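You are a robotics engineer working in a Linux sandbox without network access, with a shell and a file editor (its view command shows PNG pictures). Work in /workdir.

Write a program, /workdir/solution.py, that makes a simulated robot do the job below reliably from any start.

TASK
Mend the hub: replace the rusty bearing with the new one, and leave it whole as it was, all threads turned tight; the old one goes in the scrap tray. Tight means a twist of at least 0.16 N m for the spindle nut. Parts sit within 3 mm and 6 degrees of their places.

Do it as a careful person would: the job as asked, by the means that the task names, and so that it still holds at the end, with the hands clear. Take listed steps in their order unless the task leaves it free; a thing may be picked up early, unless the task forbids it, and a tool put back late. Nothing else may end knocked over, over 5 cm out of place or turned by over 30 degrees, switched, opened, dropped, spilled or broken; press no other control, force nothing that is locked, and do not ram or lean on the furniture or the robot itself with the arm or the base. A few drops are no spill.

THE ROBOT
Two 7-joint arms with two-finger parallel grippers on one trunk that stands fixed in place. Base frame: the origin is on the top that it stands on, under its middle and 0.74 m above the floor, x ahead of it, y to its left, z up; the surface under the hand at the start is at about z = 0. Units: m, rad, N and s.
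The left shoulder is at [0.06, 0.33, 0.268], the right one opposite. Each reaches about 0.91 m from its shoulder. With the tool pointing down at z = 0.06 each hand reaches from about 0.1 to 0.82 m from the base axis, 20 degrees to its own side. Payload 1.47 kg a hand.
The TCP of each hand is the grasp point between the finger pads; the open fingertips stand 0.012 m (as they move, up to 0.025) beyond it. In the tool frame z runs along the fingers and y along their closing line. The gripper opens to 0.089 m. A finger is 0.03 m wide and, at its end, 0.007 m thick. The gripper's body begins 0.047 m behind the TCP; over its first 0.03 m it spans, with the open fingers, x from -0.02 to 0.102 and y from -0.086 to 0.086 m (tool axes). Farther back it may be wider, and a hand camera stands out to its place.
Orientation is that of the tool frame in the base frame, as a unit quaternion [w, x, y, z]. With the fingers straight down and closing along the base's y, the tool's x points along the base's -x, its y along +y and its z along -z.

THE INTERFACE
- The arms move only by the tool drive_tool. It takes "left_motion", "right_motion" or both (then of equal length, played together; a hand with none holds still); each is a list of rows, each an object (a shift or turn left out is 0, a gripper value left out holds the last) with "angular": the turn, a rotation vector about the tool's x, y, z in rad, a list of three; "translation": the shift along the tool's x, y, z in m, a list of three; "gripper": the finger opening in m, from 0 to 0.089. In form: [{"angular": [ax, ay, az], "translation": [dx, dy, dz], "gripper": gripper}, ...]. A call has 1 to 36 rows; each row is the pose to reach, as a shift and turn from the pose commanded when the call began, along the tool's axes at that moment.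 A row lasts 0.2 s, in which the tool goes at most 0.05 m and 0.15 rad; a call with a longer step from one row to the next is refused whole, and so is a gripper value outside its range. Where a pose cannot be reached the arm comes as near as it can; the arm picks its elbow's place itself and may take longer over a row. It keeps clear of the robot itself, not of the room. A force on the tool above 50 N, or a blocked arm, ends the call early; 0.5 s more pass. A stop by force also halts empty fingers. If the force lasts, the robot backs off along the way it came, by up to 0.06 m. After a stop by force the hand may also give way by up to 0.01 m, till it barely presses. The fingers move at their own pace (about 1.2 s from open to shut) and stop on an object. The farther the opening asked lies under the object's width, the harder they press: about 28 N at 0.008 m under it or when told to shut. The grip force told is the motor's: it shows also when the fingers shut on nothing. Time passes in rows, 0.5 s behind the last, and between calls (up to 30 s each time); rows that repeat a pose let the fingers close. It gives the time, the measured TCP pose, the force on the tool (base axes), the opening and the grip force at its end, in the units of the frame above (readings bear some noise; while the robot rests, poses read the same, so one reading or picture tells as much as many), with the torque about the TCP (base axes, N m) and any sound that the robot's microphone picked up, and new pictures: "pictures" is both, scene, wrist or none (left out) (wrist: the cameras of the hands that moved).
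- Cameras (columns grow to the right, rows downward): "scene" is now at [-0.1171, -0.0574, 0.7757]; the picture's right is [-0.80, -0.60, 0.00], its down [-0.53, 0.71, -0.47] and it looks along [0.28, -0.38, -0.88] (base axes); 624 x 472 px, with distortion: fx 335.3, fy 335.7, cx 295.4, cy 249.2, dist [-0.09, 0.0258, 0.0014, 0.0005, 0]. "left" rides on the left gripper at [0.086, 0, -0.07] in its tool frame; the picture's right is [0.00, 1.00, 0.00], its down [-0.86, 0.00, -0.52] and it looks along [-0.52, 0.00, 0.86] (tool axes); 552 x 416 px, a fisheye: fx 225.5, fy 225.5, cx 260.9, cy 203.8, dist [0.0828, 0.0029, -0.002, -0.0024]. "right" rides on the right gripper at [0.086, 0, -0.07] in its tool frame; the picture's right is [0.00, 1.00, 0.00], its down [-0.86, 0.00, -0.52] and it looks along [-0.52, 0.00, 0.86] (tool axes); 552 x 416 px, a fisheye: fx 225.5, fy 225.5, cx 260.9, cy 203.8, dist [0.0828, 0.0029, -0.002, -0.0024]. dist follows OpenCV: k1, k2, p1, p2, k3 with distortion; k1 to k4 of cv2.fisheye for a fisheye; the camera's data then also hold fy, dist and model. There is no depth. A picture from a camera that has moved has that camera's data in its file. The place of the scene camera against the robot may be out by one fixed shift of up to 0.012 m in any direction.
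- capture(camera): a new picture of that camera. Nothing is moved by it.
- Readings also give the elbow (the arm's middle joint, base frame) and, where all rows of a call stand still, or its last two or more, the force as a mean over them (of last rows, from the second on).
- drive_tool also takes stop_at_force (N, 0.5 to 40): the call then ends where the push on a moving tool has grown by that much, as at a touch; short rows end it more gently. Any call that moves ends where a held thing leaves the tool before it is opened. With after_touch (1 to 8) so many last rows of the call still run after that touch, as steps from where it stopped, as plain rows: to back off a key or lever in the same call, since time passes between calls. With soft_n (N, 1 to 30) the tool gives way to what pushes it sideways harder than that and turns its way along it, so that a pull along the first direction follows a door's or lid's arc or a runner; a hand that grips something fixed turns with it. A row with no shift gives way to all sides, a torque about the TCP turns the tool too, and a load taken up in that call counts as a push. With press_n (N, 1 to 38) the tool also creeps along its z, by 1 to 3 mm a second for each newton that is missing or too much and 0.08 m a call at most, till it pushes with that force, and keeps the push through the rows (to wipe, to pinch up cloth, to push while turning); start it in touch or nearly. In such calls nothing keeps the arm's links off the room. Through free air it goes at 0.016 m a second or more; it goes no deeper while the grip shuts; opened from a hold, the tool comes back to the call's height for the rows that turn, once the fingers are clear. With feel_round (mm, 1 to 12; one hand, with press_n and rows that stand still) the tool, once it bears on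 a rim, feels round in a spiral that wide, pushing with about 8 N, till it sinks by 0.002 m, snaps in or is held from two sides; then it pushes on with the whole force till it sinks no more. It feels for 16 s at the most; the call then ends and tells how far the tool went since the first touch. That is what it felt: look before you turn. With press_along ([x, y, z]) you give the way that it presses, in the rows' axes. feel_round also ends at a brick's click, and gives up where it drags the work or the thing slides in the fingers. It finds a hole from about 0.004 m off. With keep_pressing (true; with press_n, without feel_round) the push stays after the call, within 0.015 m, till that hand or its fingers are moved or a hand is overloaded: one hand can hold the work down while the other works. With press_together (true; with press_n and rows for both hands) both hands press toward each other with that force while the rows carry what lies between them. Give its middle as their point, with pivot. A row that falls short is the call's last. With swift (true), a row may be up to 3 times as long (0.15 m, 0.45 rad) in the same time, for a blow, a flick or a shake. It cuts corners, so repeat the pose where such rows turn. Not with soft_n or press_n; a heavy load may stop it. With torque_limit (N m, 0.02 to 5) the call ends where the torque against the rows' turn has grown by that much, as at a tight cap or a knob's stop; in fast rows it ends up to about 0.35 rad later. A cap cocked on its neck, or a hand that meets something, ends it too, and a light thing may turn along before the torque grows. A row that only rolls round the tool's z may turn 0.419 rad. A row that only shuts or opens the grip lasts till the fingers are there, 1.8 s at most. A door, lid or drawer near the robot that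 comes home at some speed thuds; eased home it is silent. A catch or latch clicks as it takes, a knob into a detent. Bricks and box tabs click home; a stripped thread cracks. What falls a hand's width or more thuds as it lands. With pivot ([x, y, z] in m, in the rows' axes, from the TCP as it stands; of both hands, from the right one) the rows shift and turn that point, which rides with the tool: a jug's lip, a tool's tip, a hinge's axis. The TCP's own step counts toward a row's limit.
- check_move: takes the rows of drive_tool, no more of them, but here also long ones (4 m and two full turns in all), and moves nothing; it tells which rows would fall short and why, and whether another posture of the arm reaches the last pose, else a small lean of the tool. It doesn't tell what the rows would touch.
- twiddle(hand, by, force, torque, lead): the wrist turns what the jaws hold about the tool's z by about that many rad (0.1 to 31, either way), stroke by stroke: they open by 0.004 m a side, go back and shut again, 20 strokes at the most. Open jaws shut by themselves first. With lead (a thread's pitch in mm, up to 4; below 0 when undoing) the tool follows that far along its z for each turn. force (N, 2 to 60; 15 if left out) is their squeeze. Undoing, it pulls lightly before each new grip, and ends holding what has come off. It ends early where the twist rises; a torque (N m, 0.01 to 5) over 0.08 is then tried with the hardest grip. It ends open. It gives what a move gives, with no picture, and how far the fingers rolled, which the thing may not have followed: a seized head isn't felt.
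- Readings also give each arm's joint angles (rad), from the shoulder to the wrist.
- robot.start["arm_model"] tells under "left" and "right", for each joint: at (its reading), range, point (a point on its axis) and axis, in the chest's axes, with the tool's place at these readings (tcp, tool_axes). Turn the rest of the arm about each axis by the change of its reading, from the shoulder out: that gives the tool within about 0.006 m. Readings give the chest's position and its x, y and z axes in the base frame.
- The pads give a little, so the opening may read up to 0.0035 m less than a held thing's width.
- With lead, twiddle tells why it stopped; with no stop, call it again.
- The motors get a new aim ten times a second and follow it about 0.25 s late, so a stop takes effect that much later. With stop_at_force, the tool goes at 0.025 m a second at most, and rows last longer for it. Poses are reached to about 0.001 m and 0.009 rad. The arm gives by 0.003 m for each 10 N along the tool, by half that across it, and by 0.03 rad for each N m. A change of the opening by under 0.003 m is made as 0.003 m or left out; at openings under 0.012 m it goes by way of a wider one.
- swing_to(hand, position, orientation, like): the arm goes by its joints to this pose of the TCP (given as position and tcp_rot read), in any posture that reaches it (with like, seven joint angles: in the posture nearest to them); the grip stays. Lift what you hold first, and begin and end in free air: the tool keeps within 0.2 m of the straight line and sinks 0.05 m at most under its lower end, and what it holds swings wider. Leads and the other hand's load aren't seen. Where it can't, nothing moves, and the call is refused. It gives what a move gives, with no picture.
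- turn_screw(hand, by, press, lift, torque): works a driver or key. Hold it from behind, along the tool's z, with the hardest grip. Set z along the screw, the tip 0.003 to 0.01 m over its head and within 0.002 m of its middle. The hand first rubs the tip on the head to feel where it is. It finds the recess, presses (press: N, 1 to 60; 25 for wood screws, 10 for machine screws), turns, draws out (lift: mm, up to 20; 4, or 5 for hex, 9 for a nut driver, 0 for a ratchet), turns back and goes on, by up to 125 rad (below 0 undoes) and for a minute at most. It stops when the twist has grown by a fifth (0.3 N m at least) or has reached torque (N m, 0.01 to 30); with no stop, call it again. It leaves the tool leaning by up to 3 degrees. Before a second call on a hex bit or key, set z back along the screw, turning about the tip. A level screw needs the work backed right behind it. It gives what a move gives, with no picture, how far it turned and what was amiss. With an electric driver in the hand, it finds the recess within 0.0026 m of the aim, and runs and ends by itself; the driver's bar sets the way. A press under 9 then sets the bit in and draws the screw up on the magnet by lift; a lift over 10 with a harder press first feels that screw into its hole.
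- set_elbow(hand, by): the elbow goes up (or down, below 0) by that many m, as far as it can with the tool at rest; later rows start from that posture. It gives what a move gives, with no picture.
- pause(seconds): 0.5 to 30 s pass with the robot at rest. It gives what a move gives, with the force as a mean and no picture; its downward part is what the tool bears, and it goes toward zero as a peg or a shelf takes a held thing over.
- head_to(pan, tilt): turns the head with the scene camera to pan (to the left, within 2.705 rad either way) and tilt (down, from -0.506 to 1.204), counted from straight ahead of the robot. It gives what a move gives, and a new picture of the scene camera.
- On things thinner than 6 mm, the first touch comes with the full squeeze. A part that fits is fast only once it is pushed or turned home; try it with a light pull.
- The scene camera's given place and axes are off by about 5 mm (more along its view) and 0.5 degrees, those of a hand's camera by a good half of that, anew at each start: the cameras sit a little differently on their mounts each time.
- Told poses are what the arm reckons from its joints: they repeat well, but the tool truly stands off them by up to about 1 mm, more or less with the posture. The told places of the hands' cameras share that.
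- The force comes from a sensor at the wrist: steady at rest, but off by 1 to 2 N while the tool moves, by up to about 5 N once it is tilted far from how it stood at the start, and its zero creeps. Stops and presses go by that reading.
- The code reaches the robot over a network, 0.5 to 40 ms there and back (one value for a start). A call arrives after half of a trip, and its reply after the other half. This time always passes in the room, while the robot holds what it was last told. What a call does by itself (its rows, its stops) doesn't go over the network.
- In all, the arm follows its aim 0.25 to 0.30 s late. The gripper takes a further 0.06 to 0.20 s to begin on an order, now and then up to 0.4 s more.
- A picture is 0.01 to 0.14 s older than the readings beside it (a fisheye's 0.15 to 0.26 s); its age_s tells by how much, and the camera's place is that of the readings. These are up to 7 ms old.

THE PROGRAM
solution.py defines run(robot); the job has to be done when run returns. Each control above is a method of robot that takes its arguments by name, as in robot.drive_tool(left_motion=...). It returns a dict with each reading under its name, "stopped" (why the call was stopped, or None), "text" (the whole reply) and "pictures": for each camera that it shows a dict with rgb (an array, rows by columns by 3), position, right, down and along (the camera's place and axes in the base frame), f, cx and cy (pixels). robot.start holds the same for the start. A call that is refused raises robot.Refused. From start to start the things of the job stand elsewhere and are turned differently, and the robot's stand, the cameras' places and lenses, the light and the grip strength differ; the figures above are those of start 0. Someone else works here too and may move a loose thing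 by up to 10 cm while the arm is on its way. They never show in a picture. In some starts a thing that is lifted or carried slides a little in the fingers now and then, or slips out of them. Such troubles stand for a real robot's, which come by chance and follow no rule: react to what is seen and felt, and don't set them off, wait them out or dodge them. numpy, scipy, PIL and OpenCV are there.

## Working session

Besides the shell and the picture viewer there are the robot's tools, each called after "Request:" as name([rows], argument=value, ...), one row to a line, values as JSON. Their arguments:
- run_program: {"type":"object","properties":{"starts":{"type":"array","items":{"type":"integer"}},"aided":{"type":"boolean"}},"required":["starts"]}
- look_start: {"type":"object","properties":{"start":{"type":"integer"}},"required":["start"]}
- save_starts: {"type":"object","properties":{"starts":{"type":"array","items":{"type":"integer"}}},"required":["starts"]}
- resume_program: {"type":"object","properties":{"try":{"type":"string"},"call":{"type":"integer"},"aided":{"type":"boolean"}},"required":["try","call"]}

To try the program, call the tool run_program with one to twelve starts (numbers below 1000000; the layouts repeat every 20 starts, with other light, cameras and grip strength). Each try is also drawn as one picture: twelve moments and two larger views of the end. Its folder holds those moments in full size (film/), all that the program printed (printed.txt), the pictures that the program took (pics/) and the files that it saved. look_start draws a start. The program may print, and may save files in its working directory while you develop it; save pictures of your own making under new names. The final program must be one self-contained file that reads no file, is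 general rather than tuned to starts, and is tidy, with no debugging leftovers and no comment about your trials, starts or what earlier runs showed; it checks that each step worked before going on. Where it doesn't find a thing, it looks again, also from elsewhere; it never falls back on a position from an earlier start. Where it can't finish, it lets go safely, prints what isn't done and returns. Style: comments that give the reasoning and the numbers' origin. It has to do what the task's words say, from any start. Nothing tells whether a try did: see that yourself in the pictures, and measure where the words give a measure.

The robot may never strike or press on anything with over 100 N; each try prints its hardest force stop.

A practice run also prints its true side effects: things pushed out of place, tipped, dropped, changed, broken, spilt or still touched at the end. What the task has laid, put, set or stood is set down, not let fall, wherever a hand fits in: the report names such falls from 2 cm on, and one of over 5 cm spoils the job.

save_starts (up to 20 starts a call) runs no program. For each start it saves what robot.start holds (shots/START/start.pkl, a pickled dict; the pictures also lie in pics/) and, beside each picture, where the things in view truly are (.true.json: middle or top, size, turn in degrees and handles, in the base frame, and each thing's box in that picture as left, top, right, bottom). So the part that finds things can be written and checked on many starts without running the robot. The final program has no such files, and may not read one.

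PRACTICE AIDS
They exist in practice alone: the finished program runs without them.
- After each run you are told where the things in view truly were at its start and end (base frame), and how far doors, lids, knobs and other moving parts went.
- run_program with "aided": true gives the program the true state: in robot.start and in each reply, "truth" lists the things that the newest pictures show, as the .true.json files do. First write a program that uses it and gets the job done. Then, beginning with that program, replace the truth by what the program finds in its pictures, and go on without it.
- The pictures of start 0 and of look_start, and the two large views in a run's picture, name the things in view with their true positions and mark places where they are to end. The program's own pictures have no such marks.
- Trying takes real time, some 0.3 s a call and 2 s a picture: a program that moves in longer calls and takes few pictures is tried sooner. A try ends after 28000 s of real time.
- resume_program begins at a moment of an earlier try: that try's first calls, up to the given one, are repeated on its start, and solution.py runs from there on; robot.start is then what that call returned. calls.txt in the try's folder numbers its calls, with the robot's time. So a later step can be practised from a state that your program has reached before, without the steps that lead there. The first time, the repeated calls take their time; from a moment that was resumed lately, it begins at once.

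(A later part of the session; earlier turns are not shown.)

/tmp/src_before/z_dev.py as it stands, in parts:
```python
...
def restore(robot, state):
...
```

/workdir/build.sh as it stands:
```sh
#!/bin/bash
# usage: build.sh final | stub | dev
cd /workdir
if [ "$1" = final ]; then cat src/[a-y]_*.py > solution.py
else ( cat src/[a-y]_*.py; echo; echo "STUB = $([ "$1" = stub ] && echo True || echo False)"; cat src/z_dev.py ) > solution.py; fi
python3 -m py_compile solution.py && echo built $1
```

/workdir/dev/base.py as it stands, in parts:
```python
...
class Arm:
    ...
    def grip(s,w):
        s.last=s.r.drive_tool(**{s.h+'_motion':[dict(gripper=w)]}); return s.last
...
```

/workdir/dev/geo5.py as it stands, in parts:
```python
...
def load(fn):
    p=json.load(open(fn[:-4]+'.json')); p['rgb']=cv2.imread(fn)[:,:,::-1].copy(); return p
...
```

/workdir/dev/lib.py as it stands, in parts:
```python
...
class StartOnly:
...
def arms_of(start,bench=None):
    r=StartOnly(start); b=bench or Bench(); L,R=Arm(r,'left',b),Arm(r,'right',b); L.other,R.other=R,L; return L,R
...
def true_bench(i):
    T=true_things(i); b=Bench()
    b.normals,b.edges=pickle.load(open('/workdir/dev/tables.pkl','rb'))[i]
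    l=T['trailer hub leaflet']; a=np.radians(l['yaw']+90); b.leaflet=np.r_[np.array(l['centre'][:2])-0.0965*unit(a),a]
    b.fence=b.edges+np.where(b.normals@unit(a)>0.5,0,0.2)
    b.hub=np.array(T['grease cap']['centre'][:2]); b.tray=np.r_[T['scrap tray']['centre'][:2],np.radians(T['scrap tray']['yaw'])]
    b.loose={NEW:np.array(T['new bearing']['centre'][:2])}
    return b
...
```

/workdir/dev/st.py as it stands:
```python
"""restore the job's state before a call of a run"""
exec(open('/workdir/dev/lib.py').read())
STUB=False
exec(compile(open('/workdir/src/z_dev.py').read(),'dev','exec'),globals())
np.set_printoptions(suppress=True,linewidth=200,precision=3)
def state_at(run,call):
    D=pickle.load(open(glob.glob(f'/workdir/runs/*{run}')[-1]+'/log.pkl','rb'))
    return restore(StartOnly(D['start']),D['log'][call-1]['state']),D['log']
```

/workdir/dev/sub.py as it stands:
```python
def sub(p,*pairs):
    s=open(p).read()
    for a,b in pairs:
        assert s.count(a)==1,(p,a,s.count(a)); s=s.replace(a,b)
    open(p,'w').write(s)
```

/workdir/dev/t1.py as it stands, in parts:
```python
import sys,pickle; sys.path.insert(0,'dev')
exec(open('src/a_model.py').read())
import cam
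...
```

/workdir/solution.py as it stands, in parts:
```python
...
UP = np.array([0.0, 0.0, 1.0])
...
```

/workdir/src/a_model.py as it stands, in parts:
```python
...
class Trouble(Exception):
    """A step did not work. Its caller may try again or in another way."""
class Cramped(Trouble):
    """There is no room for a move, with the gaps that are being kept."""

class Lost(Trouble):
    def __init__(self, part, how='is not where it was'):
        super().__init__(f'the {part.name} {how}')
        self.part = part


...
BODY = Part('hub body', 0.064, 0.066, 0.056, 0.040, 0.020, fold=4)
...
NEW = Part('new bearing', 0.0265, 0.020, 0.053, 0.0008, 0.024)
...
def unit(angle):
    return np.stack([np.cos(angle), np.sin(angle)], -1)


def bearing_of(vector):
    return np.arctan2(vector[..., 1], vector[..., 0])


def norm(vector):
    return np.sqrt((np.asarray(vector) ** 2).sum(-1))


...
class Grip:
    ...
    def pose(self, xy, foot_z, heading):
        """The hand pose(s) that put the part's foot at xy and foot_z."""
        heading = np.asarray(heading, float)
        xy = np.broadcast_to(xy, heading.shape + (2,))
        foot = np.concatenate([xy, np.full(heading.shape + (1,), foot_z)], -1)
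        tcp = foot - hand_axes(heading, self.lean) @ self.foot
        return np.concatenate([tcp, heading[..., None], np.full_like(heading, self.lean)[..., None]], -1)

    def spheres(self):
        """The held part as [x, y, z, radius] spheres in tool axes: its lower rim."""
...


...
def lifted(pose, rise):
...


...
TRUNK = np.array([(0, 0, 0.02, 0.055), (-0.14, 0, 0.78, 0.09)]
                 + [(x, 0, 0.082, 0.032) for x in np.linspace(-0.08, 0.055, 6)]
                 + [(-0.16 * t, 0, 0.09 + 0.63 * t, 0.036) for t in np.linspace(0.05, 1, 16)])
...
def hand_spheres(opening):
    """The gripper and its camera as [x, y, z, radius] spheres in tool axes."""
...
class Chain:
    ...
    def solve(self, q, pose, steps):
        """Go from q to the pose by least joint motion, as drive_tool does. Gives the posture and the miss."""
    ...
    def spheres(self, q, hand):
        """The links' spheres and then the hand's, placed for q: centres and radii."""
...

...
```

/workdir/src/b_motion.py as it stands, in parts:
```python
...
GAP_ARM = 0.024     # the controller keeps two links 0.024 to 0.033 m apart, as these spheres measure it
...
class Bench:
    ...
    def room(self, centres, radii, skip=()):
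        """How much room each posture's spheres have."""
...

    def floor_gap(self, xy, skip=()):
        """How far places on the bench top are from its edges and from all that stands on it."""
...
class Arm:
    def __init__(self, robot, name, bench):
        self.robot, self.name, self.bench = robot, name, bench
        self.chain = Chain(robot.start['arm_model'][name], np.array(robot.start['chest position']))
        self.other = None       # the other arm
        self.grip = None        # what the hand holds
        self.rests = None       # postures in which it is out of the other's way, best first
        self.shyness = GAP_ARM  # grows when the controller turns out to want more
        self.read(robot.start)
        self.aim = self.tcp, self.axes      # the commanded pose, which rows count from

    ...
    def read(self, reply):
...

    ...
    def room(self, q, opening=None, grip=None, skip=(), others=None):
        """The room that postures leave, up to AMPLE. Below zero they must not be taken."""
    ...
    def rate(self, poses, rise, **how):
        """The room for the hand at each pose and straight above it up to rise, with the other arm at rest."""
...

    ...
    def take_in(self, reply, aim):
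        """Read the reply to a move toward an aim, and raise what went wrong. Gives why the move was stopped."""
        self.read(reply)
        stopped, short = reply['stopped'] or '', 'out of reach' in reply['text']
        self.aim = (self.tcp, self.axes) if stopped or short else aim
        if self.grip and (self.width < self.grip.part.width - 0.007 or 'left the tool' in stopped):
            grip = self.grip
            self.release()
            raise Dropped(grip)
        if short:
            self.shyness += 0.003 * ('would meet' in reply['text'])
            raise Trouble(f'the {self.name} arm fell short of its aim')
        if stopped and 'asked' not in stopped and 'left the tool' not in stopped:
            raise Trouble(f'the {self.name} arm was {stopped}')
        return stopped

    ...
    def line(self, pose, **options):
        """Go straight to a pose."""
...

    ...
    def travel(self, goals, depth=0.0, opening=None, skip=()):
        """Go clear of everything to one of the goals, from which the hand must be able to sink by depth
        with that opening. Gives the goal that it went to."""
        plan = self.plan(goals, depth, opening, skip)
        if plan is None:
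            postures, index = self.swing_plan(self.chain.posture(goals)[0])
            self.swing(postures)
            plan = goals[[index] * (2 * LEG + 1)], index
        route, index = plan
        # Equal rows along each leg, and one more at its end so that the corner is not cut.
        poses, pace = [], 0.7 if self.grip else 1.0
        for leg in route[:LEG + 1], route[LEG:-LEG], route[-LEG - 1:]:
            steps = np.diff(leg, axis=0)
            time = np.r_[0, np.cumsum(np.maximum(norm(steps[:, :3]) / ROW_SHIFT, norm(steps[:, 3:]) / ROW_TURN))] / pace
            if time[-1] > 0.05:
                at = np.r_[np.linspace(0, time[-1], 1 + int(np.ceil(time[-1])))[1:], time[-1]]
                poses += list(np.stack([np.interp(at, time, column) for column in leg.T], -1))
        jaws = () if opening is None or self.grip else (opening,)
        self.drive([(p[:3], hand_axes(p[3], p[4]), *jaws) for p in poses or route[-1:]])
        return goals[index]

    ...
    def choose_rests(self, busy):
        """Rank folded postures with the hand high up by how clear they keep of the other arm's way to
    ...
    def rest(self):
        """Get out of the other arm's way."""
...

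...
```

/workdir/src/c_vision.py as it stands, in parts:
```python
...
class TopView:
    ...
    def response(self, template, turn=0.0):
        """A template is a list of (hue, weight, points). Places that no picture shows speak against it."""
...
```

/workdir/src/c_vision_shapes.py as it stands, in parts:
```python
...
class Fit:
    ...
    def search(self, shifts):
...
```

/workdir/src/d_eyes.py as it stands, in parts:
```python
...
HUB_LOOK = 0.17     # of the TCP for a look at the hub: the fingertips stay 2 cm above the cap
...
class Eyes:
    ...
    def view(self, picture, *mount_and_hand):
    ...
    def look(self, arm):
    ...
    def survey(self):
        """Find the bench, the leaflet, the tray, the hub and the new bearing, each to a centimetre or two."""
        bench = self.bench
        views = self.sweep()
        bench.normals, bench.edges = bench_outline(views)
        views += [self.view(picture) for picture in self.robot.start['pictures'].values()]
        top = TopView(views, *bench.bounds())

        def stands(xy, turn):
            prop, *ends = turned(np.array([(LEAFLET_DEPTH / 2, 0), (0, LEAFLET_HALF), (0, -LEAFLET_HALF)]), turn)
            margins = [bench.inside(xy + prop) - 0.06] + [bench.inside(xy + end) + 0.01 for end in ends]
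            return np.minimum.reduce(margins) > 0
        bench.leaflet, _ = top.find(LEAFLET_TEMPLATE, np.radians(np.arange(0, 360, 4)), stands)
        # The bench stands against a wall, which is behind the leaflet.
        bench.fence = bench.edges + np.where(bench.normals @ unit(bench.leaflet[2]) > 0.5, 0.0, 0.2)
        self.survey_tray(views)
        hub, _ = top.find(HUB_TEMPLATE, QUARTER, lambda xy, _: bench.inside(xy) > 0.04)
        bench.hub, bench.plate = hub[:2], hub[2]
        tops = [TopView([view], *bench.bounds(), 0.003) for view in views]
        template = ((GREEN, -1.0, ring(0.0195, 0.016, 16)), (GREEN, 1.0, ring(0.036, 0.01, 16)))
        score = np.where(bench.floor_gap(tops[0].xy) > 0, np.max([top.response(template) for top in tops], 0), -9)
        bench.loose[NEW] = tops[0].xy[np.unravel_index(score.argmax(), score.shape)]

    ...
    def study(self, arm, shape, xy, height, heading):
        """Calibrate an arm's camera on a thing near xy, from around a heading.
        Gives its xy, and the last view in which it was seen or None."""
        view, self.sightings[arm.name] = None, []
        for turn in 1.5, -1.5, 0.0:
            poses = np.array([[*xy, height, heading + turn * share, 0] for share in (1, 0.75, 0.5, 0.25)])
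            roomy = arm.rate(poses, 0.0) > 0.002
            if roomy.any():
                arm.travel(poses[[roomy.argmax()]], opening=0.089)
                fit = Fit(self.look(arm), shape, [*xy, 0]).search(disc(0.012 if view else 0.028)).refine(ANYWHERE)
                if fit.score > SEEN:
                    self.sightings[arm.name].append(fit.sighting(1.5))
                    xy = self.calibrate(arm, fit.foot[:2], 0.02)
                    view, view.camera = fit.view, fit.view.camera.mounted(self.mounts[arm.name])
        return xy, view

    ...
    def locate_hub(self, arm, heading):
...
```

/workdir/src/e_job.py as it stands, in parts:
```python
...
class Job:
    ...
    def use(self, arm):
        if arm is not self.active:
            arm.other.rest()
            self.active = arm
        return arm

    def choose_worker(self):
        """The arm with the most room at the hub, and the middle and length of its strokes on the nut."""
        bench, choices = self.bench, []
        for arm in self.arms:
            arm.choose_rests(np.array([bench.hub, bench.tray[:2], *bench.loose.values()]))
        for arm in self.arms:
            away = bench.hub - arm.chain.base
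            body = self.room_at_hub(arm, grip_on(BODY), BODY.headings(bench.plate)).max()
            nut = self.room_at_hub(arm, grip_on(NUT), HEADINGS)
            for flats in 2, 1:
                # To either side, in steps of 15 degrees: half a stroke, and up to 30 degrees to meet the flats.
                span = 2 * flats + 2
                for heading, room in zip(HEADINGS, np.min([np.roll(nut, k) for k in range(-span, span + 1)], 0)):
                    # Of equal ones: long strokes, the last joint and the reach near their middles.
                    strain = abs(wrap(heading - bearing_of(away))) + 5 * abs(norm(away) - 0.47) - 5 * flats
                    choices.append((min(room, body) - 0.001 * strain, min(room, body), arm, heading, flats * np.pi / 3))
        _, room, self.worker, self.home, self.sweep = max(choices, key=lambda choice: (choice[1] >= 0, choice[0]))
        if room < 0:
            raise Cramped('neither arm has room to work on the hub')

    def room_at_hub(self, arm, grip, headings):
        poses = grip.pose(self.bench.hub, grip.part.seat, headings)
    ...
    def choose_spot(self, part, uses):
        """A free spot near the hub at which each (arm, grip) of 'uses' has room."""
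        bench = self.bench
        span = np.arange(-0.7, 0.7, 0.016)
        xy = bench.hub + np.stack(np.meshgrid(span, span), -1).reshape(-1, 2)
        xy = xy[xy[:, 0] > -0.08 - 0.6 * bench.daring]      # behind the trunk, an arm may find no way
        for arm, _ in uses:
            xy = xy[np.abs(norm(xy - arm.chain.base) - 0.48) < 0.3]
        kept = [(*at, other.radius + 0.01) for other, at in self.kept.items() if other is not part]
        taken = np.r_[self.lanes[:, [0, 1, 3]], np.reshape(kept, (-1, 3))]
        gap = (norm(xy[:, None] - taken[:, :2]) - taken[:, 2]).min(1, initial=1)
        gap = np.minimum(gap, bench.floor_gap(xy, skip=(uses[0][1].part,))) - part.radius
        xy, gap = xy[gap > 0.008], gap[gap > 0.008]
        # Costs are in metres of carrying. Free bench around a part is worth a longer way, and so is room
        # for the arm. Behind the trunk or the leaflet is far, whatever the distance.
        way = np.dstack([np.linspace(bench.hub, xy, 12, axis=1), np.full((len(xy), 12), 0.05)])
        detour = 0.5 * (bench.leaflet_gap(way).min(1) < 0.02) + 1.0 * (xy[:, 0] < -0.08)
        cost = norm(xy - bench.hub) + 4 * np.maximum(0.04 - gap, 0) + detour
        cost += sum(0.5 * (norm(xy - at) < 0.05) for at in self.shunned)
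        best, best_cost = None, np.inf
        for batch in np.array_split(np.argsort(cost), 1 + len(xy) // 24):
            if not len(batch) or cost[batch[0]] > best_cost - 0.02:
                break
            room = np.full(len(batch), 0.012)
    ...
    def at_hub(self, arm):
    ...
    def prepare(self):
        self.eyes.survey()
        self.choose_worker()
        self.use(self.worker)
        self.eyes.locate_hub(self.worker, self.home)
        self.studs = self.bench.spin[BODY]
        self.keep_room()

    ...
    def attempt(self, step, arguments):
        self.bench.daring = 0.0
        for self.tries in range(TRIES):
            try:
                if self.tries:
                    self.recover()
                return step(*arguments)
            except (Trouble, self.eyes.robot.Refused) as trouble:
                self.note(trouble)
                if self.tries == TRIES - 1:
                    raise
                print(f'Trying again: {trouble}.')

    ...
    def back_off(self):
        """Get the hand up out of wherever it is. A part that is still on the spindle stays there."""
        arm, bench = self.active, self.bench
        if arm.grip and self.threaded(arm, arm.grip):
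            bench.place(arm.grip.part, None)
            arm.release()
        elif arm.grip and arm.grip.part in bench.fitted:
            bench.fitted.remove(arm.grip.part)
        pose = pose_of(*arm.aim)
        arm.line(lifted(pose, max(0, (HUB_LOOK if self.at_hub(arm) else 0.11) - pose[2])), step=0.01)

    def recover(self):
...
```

```bash
cd /workdir && sed -n 385,454p runs/044_start210/calls.txt | awk '{printf "%s:%s:%s ",$1,$2,substr($4,1,5)}'; echo; python3 - <<'EOF'
import glob,json,numpy as np,cv2
np.set_printoptions(suppress=True,precision=3)
ims=[]
for f in sorted(glob.glob('runs/044_start210/pics/*.png'))[-9:]:
    c=json.load(open(f[:-4]+'.json'))
    r,d,a=(np.array(c[k]) for k in ('right','down','along')); z=-0.52*d+0.86*a; x=-0.86*d-0.52*a
    tcp=np.array(c['position'])-0.086*x+0.07*z
    print(f[-13:],tcp,'heading %.2f lean %.2f'%(np.arctan2(x[1],x[0]),np.arcsin(-x[2])))
    im=cv2.imread(f); cv2.putText(im,f[-13:],(5,20),0,0.6,(0,255,255),1); ims.append(cv2.resize(im,(460,347)))
cv2.imwrite('/tmp/t210.png',np.vstack([np.hstack(ims[i:i+3]) for i in range(3,9,3)]))
EOF
cat dev/ref.py | head -20; cat dev/resume.py
```

```text
385:639.6:drive 386:640.6:drive 387:641.5:drive 388:642.5:drive 389:644.1:drive 390:645.0:drive 391:646.5:drive 392:647.7:drive 393:651.1:drive 394:652.1:pause 395:652.1:captu 396:653.2:drive 397:656.9:drive 398:659.5:drive 399:660.4:drive 400:661.8:drive 401:662.8:drive 402:664.5:swing 403:665.6:swing 404:667.2:swing 405:668.5:drive 406:669.5:drive 407:670.8:drive 408:671.8:pause 409:671.8:captu 410:672.9:drive 411:675.1:swing 412:676.4:swing 413:678.4:swing 414:680.0:swing 415:681.4:swing 416:683.5:swing 417:684.9:swing 418:687.0:swing 419:688.4:drive 420:689.4:pause 421:689.4:captu 422:690.9:drive 423:691.9:pause 424:691.9:captu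 425:693.1:drive 426:696.9:drive 427:699.2:drive 428:700.2:drive 429:701.5:drive 430:702.5:drive 431:703.2:drive 432:704.0:drive 433:704.7:drive 434:705.5:drive 435:706.2:drive 436:707.0:drive 437:709.1:swing 438:710.2:swing 439:711.4:swing 440:712.6:swing 441:713.3:drive 442:714.3:pause 443:714.3:captu 444:716.7:drive 445:719.6:drive 446:720.8:drive 447:721.5:drive 448:723.5:drive 449:724.7:swing 450:725.9:swing 451:727.1:swing 452:728.6:swing 453:729.8:swing 454:731.1:swing 
/376_left.png [ 0.006 -0.176  0.108] heading -0.52 lean 0.00
/384_left.png [ 0.194 -0.163  0.195] heading -0.79 lean 0.00
/412_left.png [ 0.101 -0.096  0.11 ] heading -1.31 lean 0.00
/421_left.png [ 0.194 -0.164  0.171] heading -1.31 lean -0.00
/442_left.png [ 0.341 -0.322  0.108] heading -1.31 lean 0.00
/456_left.png [ 0.194 -0.164  0.17 ] heading -1.31 lean 0.00
469_right.png [ 0.059 -0.236  0.113] heading 1.57 lean 0.68
472_right.png [ 0.059 -0.234  0.113] heading 1.57 lean 0.68
492_right.png [ 0.329 -0.224  0.068] heading -0.26 lean 0.68
exec(open('/workdir/dev/lib.py').read())
STUB=False
exec(open('/workdir/src/z_dev.py').read())
import re
for d in sorted(glob.glob(f'/workdir/runs/{sys.argv[1]}*')):
    D=pickle.load(open(d+'/log.pkl','rb')); L=D['log']; seen=set()
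    for i,e in enumerate(L):
        r=e.get('reply')
        if r is not None and 'out of reach' not in r['text']: continue
        j=restore(StartOnly(D['start']),e['state']); kw=e['kw']; h=kw.get('hand') or ('left' if 'left_motion' in kw else 'right'); a=j.arms[h=='right']
        if r is None:
            key=tuple(np.round(kw['like'],1))
            if key in seen: continue
            seen.add(key); q=np.array(kw['like']); a.room(np.linspace(a.q,q,8),grip=a.grip)
            print(d[-7:],i+1,e['where'][1:3],'from',a.pose.round(2),a.q.round(2),'\n     to',pose_of(*a.chain.tool_at(q)[:2]).round(2),q.round(2),(np.array(a.terms).min(1)*1000).round(),'other',a.other.q.round(1))
        else:
            a.read(r); a.room(a.q,grip=a.grip)
            print(d[-7:],i+1,e['where'][1:3],a.pose.round(2),a.q.round(2),(np.array(a.terms)*1000).round(),'shy',round(a.shyness,3),[l for l in r['text'].split('\n') if 'out of reach' in l][0][:330])
"""usage: resume.py run call experiment.py [stub]: builds solution.py to go on after that call"""
import sys,glob,pickle,subprocess
RUN,call,exp=sys.argv[1],int(sys.argv[2]),sys.argv[3]
subprocess.run(['/workdir/build.sh',sys.argv[4] if len(sys.argv)>4 else 'stub'])
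state=None
if call:
    L=pickle.load(open(glob.glob(f'/workdir/runs/*{RUN}')[-1]+'/log.pkl','rb'))['log']
    first=int(sys.argv[5]) if len(sys.argv)>5 else 0     # calls before that run began
    state=L[call-first].get('state')
    if state is None or 'job' not in state:
        exec(open('/workdir/dev/lib.py').read())
        i=int(RUN.split('start')[1]); b=true_bench(i%20); old=[e['state'] for e in L[:call] if 'state' in e][-1]
        P=lambda n:('PART',n); w=[n for n,a in old['arms'].items() if a['grip']][0]
        state=dict(bench=dict(normals=b.normals,edges=b.edges,fence=b.fence,leaflet=b.leaflet,hub=old['hub'],plate=old['plate'],tray=old['tray'],
            loose={P(k):v for k,v in old['loose'].items()},spin={P(k):v for k,v in old['spin'].items()},fitted=[P(k) for k in old['fitted']]),
            job=dict(worker=('ARM',w),active=('ARM',w),home=np.radians(75),sweep=2.094,studs=old['plate']))
        for n,a in old['arms'].items(): state[n]=dict(rests=a['q'][None],grip=a['grip'] and ('GRIP',*a['grip'],0.063))
open('/workdir/solution.py','a').write(f'\nSAVED = {pickle.dumps(state) if state else None!r}\n'+open(exp).read())
```

```bash
cd /workdir && cat > dev/exp_short.py <<'EOF'

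SAVED = None
def experiment(job, robot):
    np.set_printoptions(suppress=True, precision=3, linewidth=200)
    print('TEXT', robot.start['text'][:700])
    for a in job.arms:
        print(a.name, a.pose, a.q, a.width)
    pickle.dump({k: v for k, v in robot.start.items() if k != 'pictures'}, open('start.pkl', 'wb'))
    a = job.arms[1]
    for dz in 0.01, 0.03, 0.08:
        row = [dict(translation=(UP * dz @ a.axes).tolist())]
        try:
            print('CHECK', dz, robot.check_move(right_motion=row)['text'][:600])
        except robot.Refused as r:
            print('refused', r)
EOF
./build.sh dev && cat dev/exp_short.py >> solution.py && python3 -m py_compile solution.py
```

```text
built dev
```

Request:
resume_program(try="044_start210", call=430, aided=true)

```text
start 210: the program ran to its end; ended at 702 s after 3 calls; force stops 0; side effects: th washer is still touched; picture: runs/047_start210/film.png
truly, at the start (base frame, m): new bearing middle [0.35, -0.258, 0.01], turned 46.0 degrees; alloy hub body middle [0.196, -0.165, 0.053], turned -45.0 degrees; grease cap middle [0.196, -0.165, 0.102], turned -45.0 degrees; scrap tray top [0.275, -0.419, 0.004], turned -13.0 degrees; trailer hub leaflet middle [0.461, -0.072, 0.133], turned -44.0 degrees; scrap tray middle [0.275, -0.419, 0.015], turned -13.0 degrees
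truly, at the end (base frame, m): new bearing middle [0.196, -0.165, 0.034], turned -60.0 degrees; alloy hub body middle [0.196, -0.165, 0.053], turned 45.0 degrees; small outer bearing middle [0.196, -0.165, 0.084], turned -27.0 degrees; thick spindle washer middle [0.059, -0.242, 0.017], turned -17.0 degrees; spindle nut middle [0.216, 0.063, 0.007], turned 30.0 degrees; blue nut retainer middle [0.263, -0.287, 0.007], turned -76.0 degrees; grease cap middle [0.151, -0.018, 0.028], turned 0.0 degrees; scrap tray top [0.275, -0.419, 0.004], turned -13.0 degrees; scrap tray middle [0.275, -0.419, 0.015], turned -13.0 degrees; trailer hub leaflet middle [0.461, -0.072, 0.133], turned -44.0 degrees
TEXT clock: 702.5
left_position: [0.4058, 0.2217, 0.576]
left_tcp_rot: [-0.001, 0.988, -0.151, -0.001]
left_force: [0.4, -0.9, 0.8]
left_torque: [0.12, 0.08, 0.0]
left_grip_width: 0.0888
left_finger_force: 0.1
left_joint angles: [0.637, 0.002, -0.332, 0.949, -0.002, 2.192, -0.002]
left_elbow: [0.1101, 0.3141, 0.5611]
right_position: [0.0596, -0.2344, 0.042]
right_tcp_rot: [0.235, 0.667, 0.666, -0.237]
right_force: [-0.5, 1.2, -2.0]
right_torque: [-0.26, -0.08, 0.04]
right_grip_width: 0.0439
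right_finger_force: 25.8
right_joint angles: [1.515, -0.229, 0.061, 2.962, 0.017, 1.089, -0.014]
right_elbow: [0.0559, -0.345, 0.5651]
right hand out of reach, approached as far as the arm can: row 2 (row 2: t
left [ 0.406  0.222  0.576 -0.303  0.002] [ 0.637  0.002 -0.332  0.949 -0.002  2.192 -0.002] 0.0888
right [ 0.06  -0.234  0.042  1.569  0.681] [ 1.515 -0.229  0.061  2.962  0.017  1.089 -0.014] 0.0439
CHECK 0.01 right hand would fall short: row 1 (row 1: the arm would meet the robot's body; short by 0.01 m and 0.0 rad; no clear posture reaches the last pose from here; it does with the tool turned by [0.192, 0.14, -0.122] rad about the base axes)
CHECK 0.03 right hand would fall short: row 1 (row 1: the arm would meet the robot's body; short by 0.03 m and 0.0 rad; no clear posture reaches the last pose from here; it does with the tool turned by [0.192, 0.14, -0.122] rad about the base axes)
CHECK 0.08 right hand would fall short: row 1 (row 1: the arm would meet the robot's body; short by 0.08 m and 0.0 rad; another posture of the arm reaches the last pose)
calls 3 clock None cpu 1 step None
```

```bash
cd /workdir && cat > dev/short210.py <<'EOF'
exec(open('/workdir/dev/lib.py').read())
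np.set_printoptions(suppress=True,linewidth=200,precision=3)
start=pickle.load(open('/workdir/runs/047_start210/start.pkl','rb'))
print(start['text'][-420:])
b=true_bench(10); b.loose={}; L,R=arms_of(start,b); a=R
def terms(a,q):
    centres,radii=a.chain.spheres(q,hand_spheres(a.width)); link=np.r_[a.chain.link_of,np.full(len(radii)-len(a.chain.link_of),7)]
    d=norm(centres[:,None]-TRUNK[:,:3])-radii[:,None]-TRUNK[:,3]; d[link<2]=9; i,j=np.unravel_index(d.argmin(),d.shape)
    own=norm(centres[:,None]-centres)-radii[:,None]-radii; own[link<5]=9; own[:,link>2]=9; k,l=np.unravel_index(own.argmin(),own.shape)
    return 'trunk %.1f link %d %s %s | own %.1f links %d %d'%(d.min()*1000,link[i],centres[i],TRUNK[j],own.min()*1000,link[k],link[l])
for dz in -0.015,0,0.01,0.03,0.07,0.1:
    q,miss=a.chain.solve(a.q,lifted(a.pose,dz),8); print(dz,q,terms(a,q),round(float(a.room(q))*1000,1))
print(a.chain.low,a.chain.high)
EOF
python3 dev/short210.py; python3 - <<'EOF'
import pickle,glob,re,collections
c=collections.Counter()
for d in sorted(glob.glob('/workdir/runs/0[34]*')):
    try: L=pickle.load(open(d+'/log.pkl','rb'))['log']
    except Exception: continue
    for i,e in enumerate(L):
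        t=e.get('reply',{}).get('text','')
        if 'out of reach' in t: c[(d[-12:],re.search(r'\(row \d+: ([^;]*)',t).group(1)[:60] if re.search(r'\(row \d+: ([^;]*)',t) else t[-80:],tuple(e['where'][1:4]))]+=1
for k,v in c.items(): print(k,v)
EOF
```

```text
, -0.229, 0.061, 2.962, 0.017, 1.089, -0.014]
right_elbow: [0.0559, -0.345, 0.5651]
right hand out of reach, approached as far as the arm can: row 2 (row 2: the arm would meet the robot's body; short by 0.006 m and 0.0 rad)
right joints allow a turn about the tool's z of: [0.0, 0.0]
chest position: [-0.0002, -0.0001, 0.2679]
chest axes: [[1.0, 0.0, 0.0], [0.0, 1.0, 0.0], [0.0, 0.0, 1.0]]
head pan, tilt: [1.497, 1.15]
('035_start118', 'the arm would meet the other arm', ('strip', 'park', 'travel')) 1
('035_start121', 'the arm would meet the other arm', ('strip', 'park', 'travel')) 1
('035_start121', 'the arm would meet the other arm', ('refit', 'press_home', 'line')) 1
('035_start128', 'the arm would meet the other arm', ('recover', 'find', 'travel')) 3Traceback (most recent call last):
  File "/workdir/dev/short210.py", line 12, in <module>
    q,miss=a.chain.solve(a.q,lifted(a.pose,dz),8); print(dz,q,terms(a,q),round(float(a.room(q))*1000,1))
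                                                                                     ~~~~~~^^^
  File "sol", line 523, in room
  File "sol", line 463, in room
  File "sol", line 453, in gap
  File "sol", line 391, in square_gap
TypeError: bad operand type for unary -: 'NoneType'
```

```bash
cd /workdir && sed -i 's/b.loose={};/b.loose={}; b.plate=0.78;/' dev/short210.py && python3 dev/short210.py | tail -7
```

```text
-0.015 [ 1.513 -0.153  0.062  2.964  0.013  1.011 -0.008] trunk 41.8 link 6 [ 0.06  -0.079  0.219] [-0.028  0.     0.201  0.036] | own 27.3 links 7 0 -0.3
0 [ 1.515 -0.23   0.061  2.962  0.017  1.09  -0.012] trunk 44.9 link 6 [ 0.06  -0.079  0.234] [-0.028  0.     0.201  0.036] | own 26.6 links 7 0 -0.2
0.01 [ 1.516 -0.278  0.061  2.959  0.019  1.141 -0.014] trunk 47.9 link 6 [ 0.06  -0.079  0.244] [-0.028  0.     0.201  0.036] | own 27.7 links 7 0 0.0
0.03 [ 1.517 -0.368  0.06   2.947  0.021  1.243 -0.017] trunk 50.2 link 6 [ 0.06  -0.079  0.264] [-0.038  0.     0.241  0.036] | own 26.9 links 7 0 0.7
0.07 [ 1.517 -0.517  0.058  2.905  0.022  1.434 -0.022] trunk 58.2 link 6 [ 0.06  -0.079  0.304] [-0.049  0.     0.281  0.036] | own 27.1 links 7 0 1.9
0.1 [ 1.515 -0.6    0.057  2.858  0.021  1.563 -0.025] trunk 65.1 link 6 [ 0.06  -0.079  0.334] [-0.059  0.     0.321  0.036] | own 29.2 links 7 0 3.1
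[-3.054 -2.025 -3.054 -0.052 -3.054 -1.658 -3.054] [3.054 2.059 3.054 3.159 3.054 3.107 3.054]
```

```bash
cd /workdir && cat > dev/ref.py <<'EOF'
exec(open('/workdir/dev/st.py').read())
for d in sorted(glob.glob(f'/workdir/runs/{sys.argv[1]}*')):
    try: D=pickle.load(open(d+'/log.pkl','rb'))
    except Exception: continue
    L=D['log']
    for i,e in enumerate(L):
        if 'reply' in e or e['call']!='swing_to': continue
        j=restore(StartOnly(D['start']),e['state']); kw=e['kw']; a=j.arms[kw['hand']=='right']; q=np.array(kw['like'])
        nxt=L[i+1]
        print(d[-7:],i+1,e['where'][1:3],a.name,a.grip and a.grip.part.name,'from',a.pose.round(2),a.q.round(2),'dq',(q-a.q).round(2),'room %.1f'%(a.room(np.linspace(a.q,q,8),grip=a.grip).min()*1000),'->',nxt['call'],'reply' in nxt)
EOF
python3 dev/ref.py '04[36]' | cut -c1-260
```

```text
tart146 169 ['strip', 'take_off'] left None from [ 0.2  -0.37  0.04 -1.31  0.  ] [ 1.32  1.16  0.13  0.77 -0.13  1.21  0.11] dq [ 0.05  0.   -0.13 -0.    0.13  0.   -0.04] room 4.2 -> swing_to False
tart146 170 ['strip', 'take_off'] left None from [ 0.2  -0.37  0.04 -1.31  0.  ] [ 1.32  1.16  0.13  0.77 -0.13  1.21  0.11] dq [ 0.03  0.   -0.07 -0.    0.06  0.   -0.02] room 4.2 -> swing_to True
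tart146 172 ['strip', 'take_off'] left None from [ 0.2  -0.37  0.04 -1.31  0.  ] [ 1.32  1.16  0.13  0.77 -0.13  1.22  0.11] dq [ 0.03 -0.   -0.07 -0.    0.06 -0.   -0.02] room 4.2 -> swing_to True
tart146 174 ['strip', 'take_off'] left None from [ 0.2  -0.37  0.04 -1.31  0.  ] [ 1.32  1.16  0.13  0.77 -0.13  1.22  0.11] dq [ 0.03  0.   -0.07 -0.    0.06 -0.   -0.02] room 4.2 -> swing_to False
tart146 175 ['strip', 'take_off'] left None from [ 0.2  -0.37  0.04 -1.31  0.  ] [ 1.32  1.16  0.13  0.77 -0.13  1.22  0.11] dq [ 0.02  0.   -0.06 -0.    0.06 -0.   -0.02] room 4.2 -> swing_to True
tart146 177 ['strip', 'take_off'] left None from [ 0.2  -0.37  0.04 -1.31  0.  ] [ 1.32  1.16  0.13  0.77 -0.13  1.22  0.11] dq [ 0.02  0.   -0.06 -0.    0.06 -0.   -0.02] room 4.2 -> drive_tool True
tart206 167 ['strip', 'take_off'] left None from [ 0.2  -0.37  0.04 -1.31  0.  ] [ 1.32  1.15  0.12  0.79 -0.11  1.21  0.1 ] dq [ 0.05 -0.   -0.12  0.    0.11 -0.   -0.04] room 3.0 -> swing_to False
tart206 168 ['strip', 'take_off'] left None from [ 0.2  -0.37  0.04 -1.31  0.  ] [ 1.32  1.15  0.12  0.79 -0.11  1.21  0.1 ] dq [ 0.02 -0.   -0.06  0.    0.06 -0.   -0.02] room 3.0 -> swing_to True
tart206 170 ['strip', 'take_off'] left None from [ 0.2  -0.37  0.04 -1.31  0.  ] [ 1.33  1.15  0.12  0.79 -0.11  1.2   0.1 ] dq [ 0.02  0.   -0.06 -0.    0.06  0.   -0.02] room 2.6 -> swing_to True
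tart206 172 ['strip', 'take_off'] left None from [ 0.2  -0.37  0.04 -1.31  0.  ] [ 1.33  1.15  0.12  0.79 -0.11  1.2   0.1 ] dq [ 0.02  0.   -0.06 -0.    0.06  0.   -0.02] room 2.9 -> swing_to False
tart206 173 ['strip', 'take_off'] left None from [ 0.2  -0.37  0.04 -1.31  0.  ] [ 1.33  1.15  0.12  0.79 -0.11  1.2   0.1 ] dq [ 0.02  0.   -0.05 -0.    0.05  0.   -0.02] room 2.9 -> swing_to False
tart206 174 ['strip', 'take_off'] left None from [ 0.2  -0.37  0.04 -1.31  0.  ] [ 1.33  1.15  0.12  0.79 -0.11  1.2   0.1 ] dq [ 0.02  0.   -0.05 -0.    0.05  0.   -0.02] room 2.9 -> drive_tool True
tart206 482 ['refit', 'put_on'] left washer from [ 0.2  -0.37  0.04 -1.31 -0.  ] [ 1.33  1.18  0.11  0.73 -0.1   1.23  0.1 ] dq [-0.01 -0.34 -0.04  0.39  0.03 -0.05 -0.03] room -1.0 -> swing_to True
tart206 484 ['refit', 'put_on'] left washer from [ 0.2  -0.36  0.08 -1.32 -0.  ] [ 1.32  1.01  0.11  0.93 -0.11  1.2   0.09] dq [ 0.   -0.17 -0.04  0.19  0.04 -0.03 -0.03] room -1.1 -> swing_to False
tart206 485 ['refit', 'put_on'] left washer from [ 0.2  -0.36  0.08 -1.32 -0.  ] [ 1.32  1.01  0.11  0.93 -0.11  1.2   0.09] dq [ 0.01 -0.09 -0.03  0.1   0.03 -0.01 -0.02] room -0.3 -> swing_to True
tart206 487 ['refit', 'put_on'] left washer from [ 0.2  -0.35  0.09 -1.32 -0.  ] [ 1.31  0.97  0.11  0.98 -0.11  1.2   0.09] dq [ 0.01 -0.04 -0.03  0.05  0.03 -0.01 -0.02] room -0.3 -> drive_tool True
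```

```bash
cd /workdir && python3 - <<'EOF'
exec(open('/workdir/dev/sub.py').read())
sub('src/a_model.py',
("""class Lost(Trouble):
""","""class Balked(Trouble):
    \"\"\"The controller would not take the arm as far as it was asked to.\"\"\"


class Lost(Trouble):
"""))
sub('src/b_motion.py',
("""        self.shyness = GAP_ARM  # grows when the controller turns out to want more
""","""        self.shyness = GAP_ARM  # grows when the controller turns out to want more
        self.balked = False     # whether the controller has cut a move short since the last travel
"""),
("""            raise Trouble(f'the {self.name} arm fell short of its aim')
""","""            self.balked = True
            raise Balked(f'the {self.name} arm fell short of its aim')
"""),
("""        plan = self.plan(goals, depth, opening, skip)
        if plan is None:
""","""        # Where the controller balks at a straight move, it mostly still allows one by the joints.
        plan = None if self.balked else self.plan(goals, depth, opening, skip)
        self.balked = False
        if plan is None:
"""))
sub('src/d_eyes.py',
("""        score = np.where(bench.floor_gap(tops[0].xy) > 0, np.max([top.response(template) for top in tops], 0), -9)
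""","""        free = bench.floor_gap(tops[0].xy, skip=(NEW,)) > 0
        score = np.where(free, np.max([top.response(template) for top in tops], 0), -9)
"""),
("""        for turn in 1.5, -1.5, 0.0:
            poses = np.array([[*xy, height, heading + turn * share, 0] for share in (1, 0.75, 0.5, 0.25)])
            roomy = arm.rate(poses, 0.0) > 0.002
""","""        # Where room is short the hand turns less, or stands off: 3 cm aside the thing is still well in view.
        asides = np.outer([0, -0.03, 0.03], unit(bearing_of(xy - arm.chain.base)))
        for turn in 1.5, -1.5, 0.0:
            poses = np.array([[*(xy + aside), height, heading + turn * share, 0]
                              for aside in asides for share in (1, 0.75, 0.5, 0.25)])
            roomy = arm.rate(poses, 0.0) > 0.002
"""))
sub('src/e_job.py',
("""        if arm is not self.active:
            arm.other.rest()
            self.active = arm
        return arm
""","""        arm.other.rest()
        self.active = arm
        return arm
"""),
("""        \"\"\"The arm with the most room at the hub, and the middle and length of its strokes on the nut.\"\"\"
        bench, choices = self.bench, []
        for arm in self.arms:
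            arm.choose_rests(np.array([bench.hub, bench.tray[:2], *bench.loose.values()]))
""","""        \"\"\"Choose the arm with the most room at the hub, and the middle and length of its strokes on the nut.
        Gives that room.\"\"\"
        bench, choices = self.bench, []
"""),
("""        if room < 0:
            raise Cramped('neither arm has room to work on the hub')

    def room_at_hub""","""        return room

    def room_at_hub"""),
("""        self.eyes.survey()
        self.choose_worker()
        self.use(self.worker)
        self.eyes.locate_hub(self.worker, self.home)
        self.studs = self.bench.spin[BODY]
""","""        bench = self.bench
        self.eyes.survey()
        for arm in self.arms:
            arm.choose_rests(np.array([bench.hub, bench.tray[:2], *bench.loose.values()]))
        # The head's view of the hub may be a centimetre off, so a tight choice is made anew after the close look.
        for _ in range(2):
            room = self.choose_worker()
            self.eyes.locate_hub(self.use(self.worker), self.home)
            if room > 0.002:
                break
        if room < 0:
            raise Cramped('neither arm has room to work on the hub')
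        self.studs = bench.spin[BODY]
"""),
("""        self.bench.daring = 0.0
        for self.tries""","""        self.bench.daring = 0.0
        for arm in self.arms:
            arm.shyness = GAP_ARM
        for self.tries"""),
("""        arm.line(lifted(pose, max(0, (HUB_LOOK if self.at_hub(arm) else 0.11) - pose[2])), step=0.01)
""","""        with suppress(Balked):      # the next travel then finds another way out
            arm.line(lifted(pose, max(0, (HUB_LOOK if self.at_hub(arm) else 0.11) - pose[2])), step=0.01)
"""))
sub('src/z_dev.py',
("""        for turn in 1.5, -1.5, 0.0:
            poses = np.array([[*xy, height, heading + turn * share, 0] for share in (1, 0.75, 0.5, 0.25)])
""","""        asides = np.outer([0, -0.03, 0.03], unit(bearing_of(xy - arm.chain.base)))
        for turn in 1.5, -1.5, 0.0:
            poses = np.array([[*(xy + aside), height, heading + turn * share, 0] for aside in asides for share in (1, 0.75, 0.5, 0.25)])
"""))
EOF
awk 'length>120' src/[a-y]_*.py; cat dev/mock.py | sed -n 1,49p | cut -c1-220; sed -n 60,140p dev/mock.py | cut -c1-220
```

```text
"""Kinematic stand-in for the robot, to try the planning offline. usage: mock.py layouts..."""
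exec(open('/workdir/dev/lib.py').read())
STUB=True
exec(compile(open('/workdir/src/z_dev.py').read(),'dev','exec'),globals())
class Refused(Exception): pass
class Mock:
    Refused=Refused
    def __init__(s,i,shake=None):
        s.d=sweep(i); s.start=s.d['start']; s.T=T=true_things(i); s.b=b=true_bench(i); s.clock=0; s.heads=0
        b.plate=np.radians(T['alloy hub body']['yaw'])
        s.A=dict(zip(('left','right'),arms_of(s.start,b)))
        s.foot={p:np.r_[b.hub,p.seat] for p in b.fitted}; s.foot[NEW]=np.r_[b.loose[NEW],0]
        s.yaw={p:b.plate for p in s.foot}; s.nut=4.4*2*np.pi; s.held={}; s.F={n:np.zeros(3) for n in s.A}; s.Tq={n:np.zeros(3) for n in s.A}
        s.worst=(1,''); s.ax={p:UP.copy() for p in s.foot}; s.rng=np.random.default_rng(shake); s.shake=shake; s.story=[]
    def tilt(s,p): return np.arccos(np.clip(s.ax[p][2],-1,1))
    def land(s,p,xy,lo,hi,gap):
        for _ in range(200):
            at=xy+s.rng.uniform(lo,hi)*unit(s.rng.uniform(0,7))
            if s.b.floor_gap(at,skip=(p,))>p.radius+gap: s.b.loose[p]=at; s.foot[p]=np.r_[at,0]; return True
    def trouble(s,n):
        w=LOG[-1]['where']
        if s.shake is None: return
        if n in s.held and 'travel' in w and len(s.story)<5 and s.rng.random()<0.035:
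            p=s.held[n][0]
            if s.land(p,s.foot[p][:2],0,0.12,-0.004):
                del s.held[n]; s.A[n].grip=None; s.A[n].width=max(0,p.width-0.012); t=np.radians(s.rng.choice([0]*(len(LYING[p])+1)+list(LYING[p]))) if p is not BODY else 0
                s.yaw[p]=s.rng.uniform(0,7); s.settle(p,np.r_[np.sin(t)*unit(s.yaw[p]),np.cos(t)]); s.story.append(f'drop {p.name.split()[-1] if "bear" not in p.name else p.name.split()[0]} {np.degrees(t):.0f}'); return 
        if 'pick' in w and 'travel' in w and len(s.story)<5 and s.b.loose and s.rng.random()<0.04:
            f=sys._getframe()
            while f.f_code.co_name!='pick': f=f.f_back
            p=f.f_locals['part']
            if p in s.b.loose and s.land(p,s.b.loose[p],0.05,0.1,0.01): s.story.append('move '+p.name)
    def settle(s,p,ax):
        t=np.degrees(np.arccos(np.clip(ax[2],-1,1))); sec=np.array(SECTIONS[p]); up=np.degrees(np.arctan2(sec[0,0],p.height*550))
        if p in REVERSIBLE and t>90: t=180-t; ax=-ax
        t=np.radians(0 if t<up else 180 if t>180-up-5 and 180 in LYING[p] else min([l for l in LYING[p] if l<180] or [0],key=lambda l:abs(l-t)))
        if 0<t<3: s.yaw[p]=bearing_of(ax)
        s.ax[p]=np.r_[np.sin(t)*unit(s.yaw[p]),np.cos(t)]; s.b.tipped.pop(p,None)
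        if t: s.b.tipped[p]=t
    def reply(s,stopped=None,text=''):
        r=dict(stopped=stopped,text=text,clock=round(s.clock,1),pictures={})
        for n,a in s.A.items():
            r.update({n+'_position':a.tcp.tolist(),n+'_tcp_rot':np.roll(Rotation.from_matrix(a.axes).as_quat(),1).tolist(),n+'_force':s.F[n].tolist(),n+'_torque':s.Tq[n].tolist(),n+'_grip_width':a.width,n+'_joint angles'
        return r
    def truth(s):
        return [dict(name=NAMES[p],centre=(f+[0,0,p.height/2]).tolist(),yaw=np.degrees(s.yaw[p]),tilt=round(np.degrees(s.tilt(p)))) for p,f in s.foot.items()]+[s.T['scrap tray']]
    def head_to(s,pan,tilt):
        r=s.reply(); r['pictures']=s.d['sweep'][int(round(pan/0.75))+2]['pictures']; r['truth']=s.truth(); return r
    def pause(s,seconds): s.clock+=seconds; return s.reply()
        s.clock+=3; return s.reply()
    def support(s,p,xy):
        if p is NUT and 0.004<norm(xy-s.b.hub)<0.012: return SPINDLE_TOP
        if norm(xy-s.b.hub)<0.006: return p.seat+(min(s.nut,4*2*np.pi)/2/np.pi*PITCH if p is NUT else 0)
        return TRAY_FLOOR if square_gap(xy,s.b.tray[:2],s.b.tray[2])<0.06 else 0
    def drive_tool(s,left_motion=None,right_motion=None,stop_at_force=None,torque_limit=None,**kw):
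        n='left' if left_motion else 'right'; a=s.A[n]; rows=left_motion or right_motion; o,R=a.aim; text=''; stopped=None
        assert len(rows)<=36
        pp,pR=o,R; when=s.rng.integers(len(rows))
        for k,row in enumerate(rows):
            if k==when and s.trouble(n): stopped='a held thing left the tool'; a.aim=a.tcp,a.axes; break
            p,X=o+R@row['translation'],R@rotation(row['angular'])
            assert norm(p-pp)<0.0501 and norm(rotvec(pR.T@X))<0.1501,('long row',norm(p-pp),norm(rotvec(pR.T@X)))
            s.clock+=max(0.2,norm(p-pp)/0.025 if stop_at_force else 0); pp,pR=p,X; h0=a.pose[3]
            pose=np.array([*p,bearing_of(X[:,1])+np.pi/2,np.arcsin(-X[2,0])]); turn=wrap(pose[3]-h0)
            low=tip_reach(a.width)*np.cos(pose[4])+0.015*abs(np.sin(pose[4])); high=9; s.Tq[n]=np.zeros(3); top=None
            if n in s.held:
                part,mid,ax=s.held[n]; s.ax[part]=X@ax; foot=mid-part.middle(s.tilt(part))*UP@X; f=p+X@foot; on=norm(f[:2]-s.b.hub)<0.004
                if part is NUT and on and s.foot[NUT][2]<0.1105:
                    s.nut=min(s.nut+turn,4.4*2*np.pi); s.Tq[n][2]=max(0,-s.nut)*1.5
                    if s.nut<3.99*2*np.pi: high=s.support(part,f[:2])-(X@foot)[2]
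                    if torque_limit and s.Tq[n][2]>torque_limit: stopped='the torque asked'
                low=max(low,s.support(part,f[:2])-(X@foot)[2])
            elif norm(p[:2]-s.b.hub)<0.006 and s.b.fitted and a.width<s.b.fitted[-1].width-0.002:
                top=s.b.fitted[-1]; low=top.seat+PRESSES.get(top,(0,top.height))[1]+tip_reach(a.width)
            z=np.clip(p[2],low,max(low,high)); s.F[n]=np.array([0,0,(z-p[2])/0.0005]); pose[2]=z
            if top and s.F[n][2]>20: text='heard: snap'
            q,miss=a.chain.solve(a.q,pose,6); set_q(a,q); a.aim=p,X
            if miss>0.002: text='out of reach'; a.aim=a.tcp,a.axes; break
            if n in s.held: s.foot[part]=a.tcp+a.axes@foot; s.yaw[part]+=turn
            if 'gripper' in row:
                g=row['gripper']; assert 0<=g<=0.089,g
                s.clock+=0.6*(len(rows)==1)
                if n in s.held and g>part.width:
                    del s.held[n]; f=s.foot[part]; sup=s.support(part,f[:2]); a.grip=None
                    if f[2]-sup>0.012: print('FALL',part.name,f[2]-sup)
                    f[2]=sup; s.settle(part,s.ax[part])
                    if norm(f[:2]-s.b.hub)<0.006: s.b.fitted.append(part)
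                    else: s.b.loose[part]=f[:2].copy()
                elif n not in s.held:
                    tip=a.tcp+a.axes[:,2]*0.02
                    for c in s.b.fitted[-1:]+list(s.b.loose):
                        f=s.foot[c]
                        if norm(f[:2]-tip[:2])<0.02 and f[2]-0.012<tip[2]<f[2]+2*c.middle(s.tilt(c))+0.002 and g<c.width<a.width:
                            s.held[n]=(c,(f+c.middle(s.tilt(c))*UP-a.tcp)@a.axes,s.ax[c]@a.axes); a.grip=Grip(c,pose[4],tuple((f-a.tcp)@a.axes),0.07); s.b.tipped.pop(c,None)
                            s.b.loose.pop(c) if c in s.b.loose else s.b.fitted.remove(c); break
                a.width=s.held[n][0].width-0.001 if n in s.held else max(g,0.0487) if top is BODY else g
            s.check(a,'drive')
            if stop_at_force and abs(s.F[n][2])>0.01: s.F[n]=np.sign(s.F[n])*stop_at_force; stopped='the force asked'
            if stopped: a.aim=a.tcp,a.axes; break
        s.clock+=0.5
        return s.reply(stopped,text)
MAPS=[]
def draw(j,i):
    b=j.bench; g=np.arange(0,1.5,0.004); xy=np.stack(np.meshgrid(1.0-g[:310],0.75-g,indexing='ij'),-1); px=lambda p:(int((0.75-p[1])/0.004),int((1.0-p[0])/0.004))
    im=np.zeros(xy.shape[:2]+(3,),'u1'); im[b.inside(xy)>0]=(60,90,60); im[(b.floor_gap(xy)<0)&(b.inside(xy)>0.012)]=(140,140,140)
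    seen=set()
    for e in LOG:
        for k,v in e.get('state',{}).get('bench',{}).get('loose',{}).items():
            key=(k[1],*np.round(v,2))
            if key not in seen:
                seen.add(key); p=[p for p in NAMES if p.name==k[1]][0]; cv2.circle(im,px(v),int(p.radius/0.004),(0,255,255),1); cv2.putText(im,k[1].split()[-1][:2] if 'bear' not in k[1] else k[1][0].upper(),(px(v)[0]-6,p
    for l in j.lanes: cv2.circle(im,px(l),1,(255,0,255),-1)
    cv2.putText(im,str(i),(3,14),0,0.5,(0,255,255),1); return im
if __name__=='__main__':
    for i in [int(a) for a in sys.argv[1:] if a.isdigit()]:
        LOG.clear(); TRUTH.clear(); STATE.clear(); STATE['mock']=True; t=time.time()
        m=Mock(i%20,i if i>=20 else None); print('---',i); run(m); j=STATE['job']; print(m.story or '','OK' if m.b.fitted==[NEW,*STACK[::-1]] and all(m.tilt(p)<0.1 for p in m.b.fitted) else 'FAIL')
        print('  worker',j.worker and j.worker.name,'worst %.4f'%m.worst[0],m.worst[1],'swings',sum(e['call']=='swing_to' for e in LOG),'picks',sum('pick' in e['where'] and 'close' in e['where'] for e in LOG),'%.0fs'%(ti
        if 'map' in sys.argv: MAPS.append(draw(j,i))
    if 'map' in sys.argv: cv2.imwrite(f'/workdir/pics/map{i}.png',tile(MAPS,min(5,len(MAPS))))
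```

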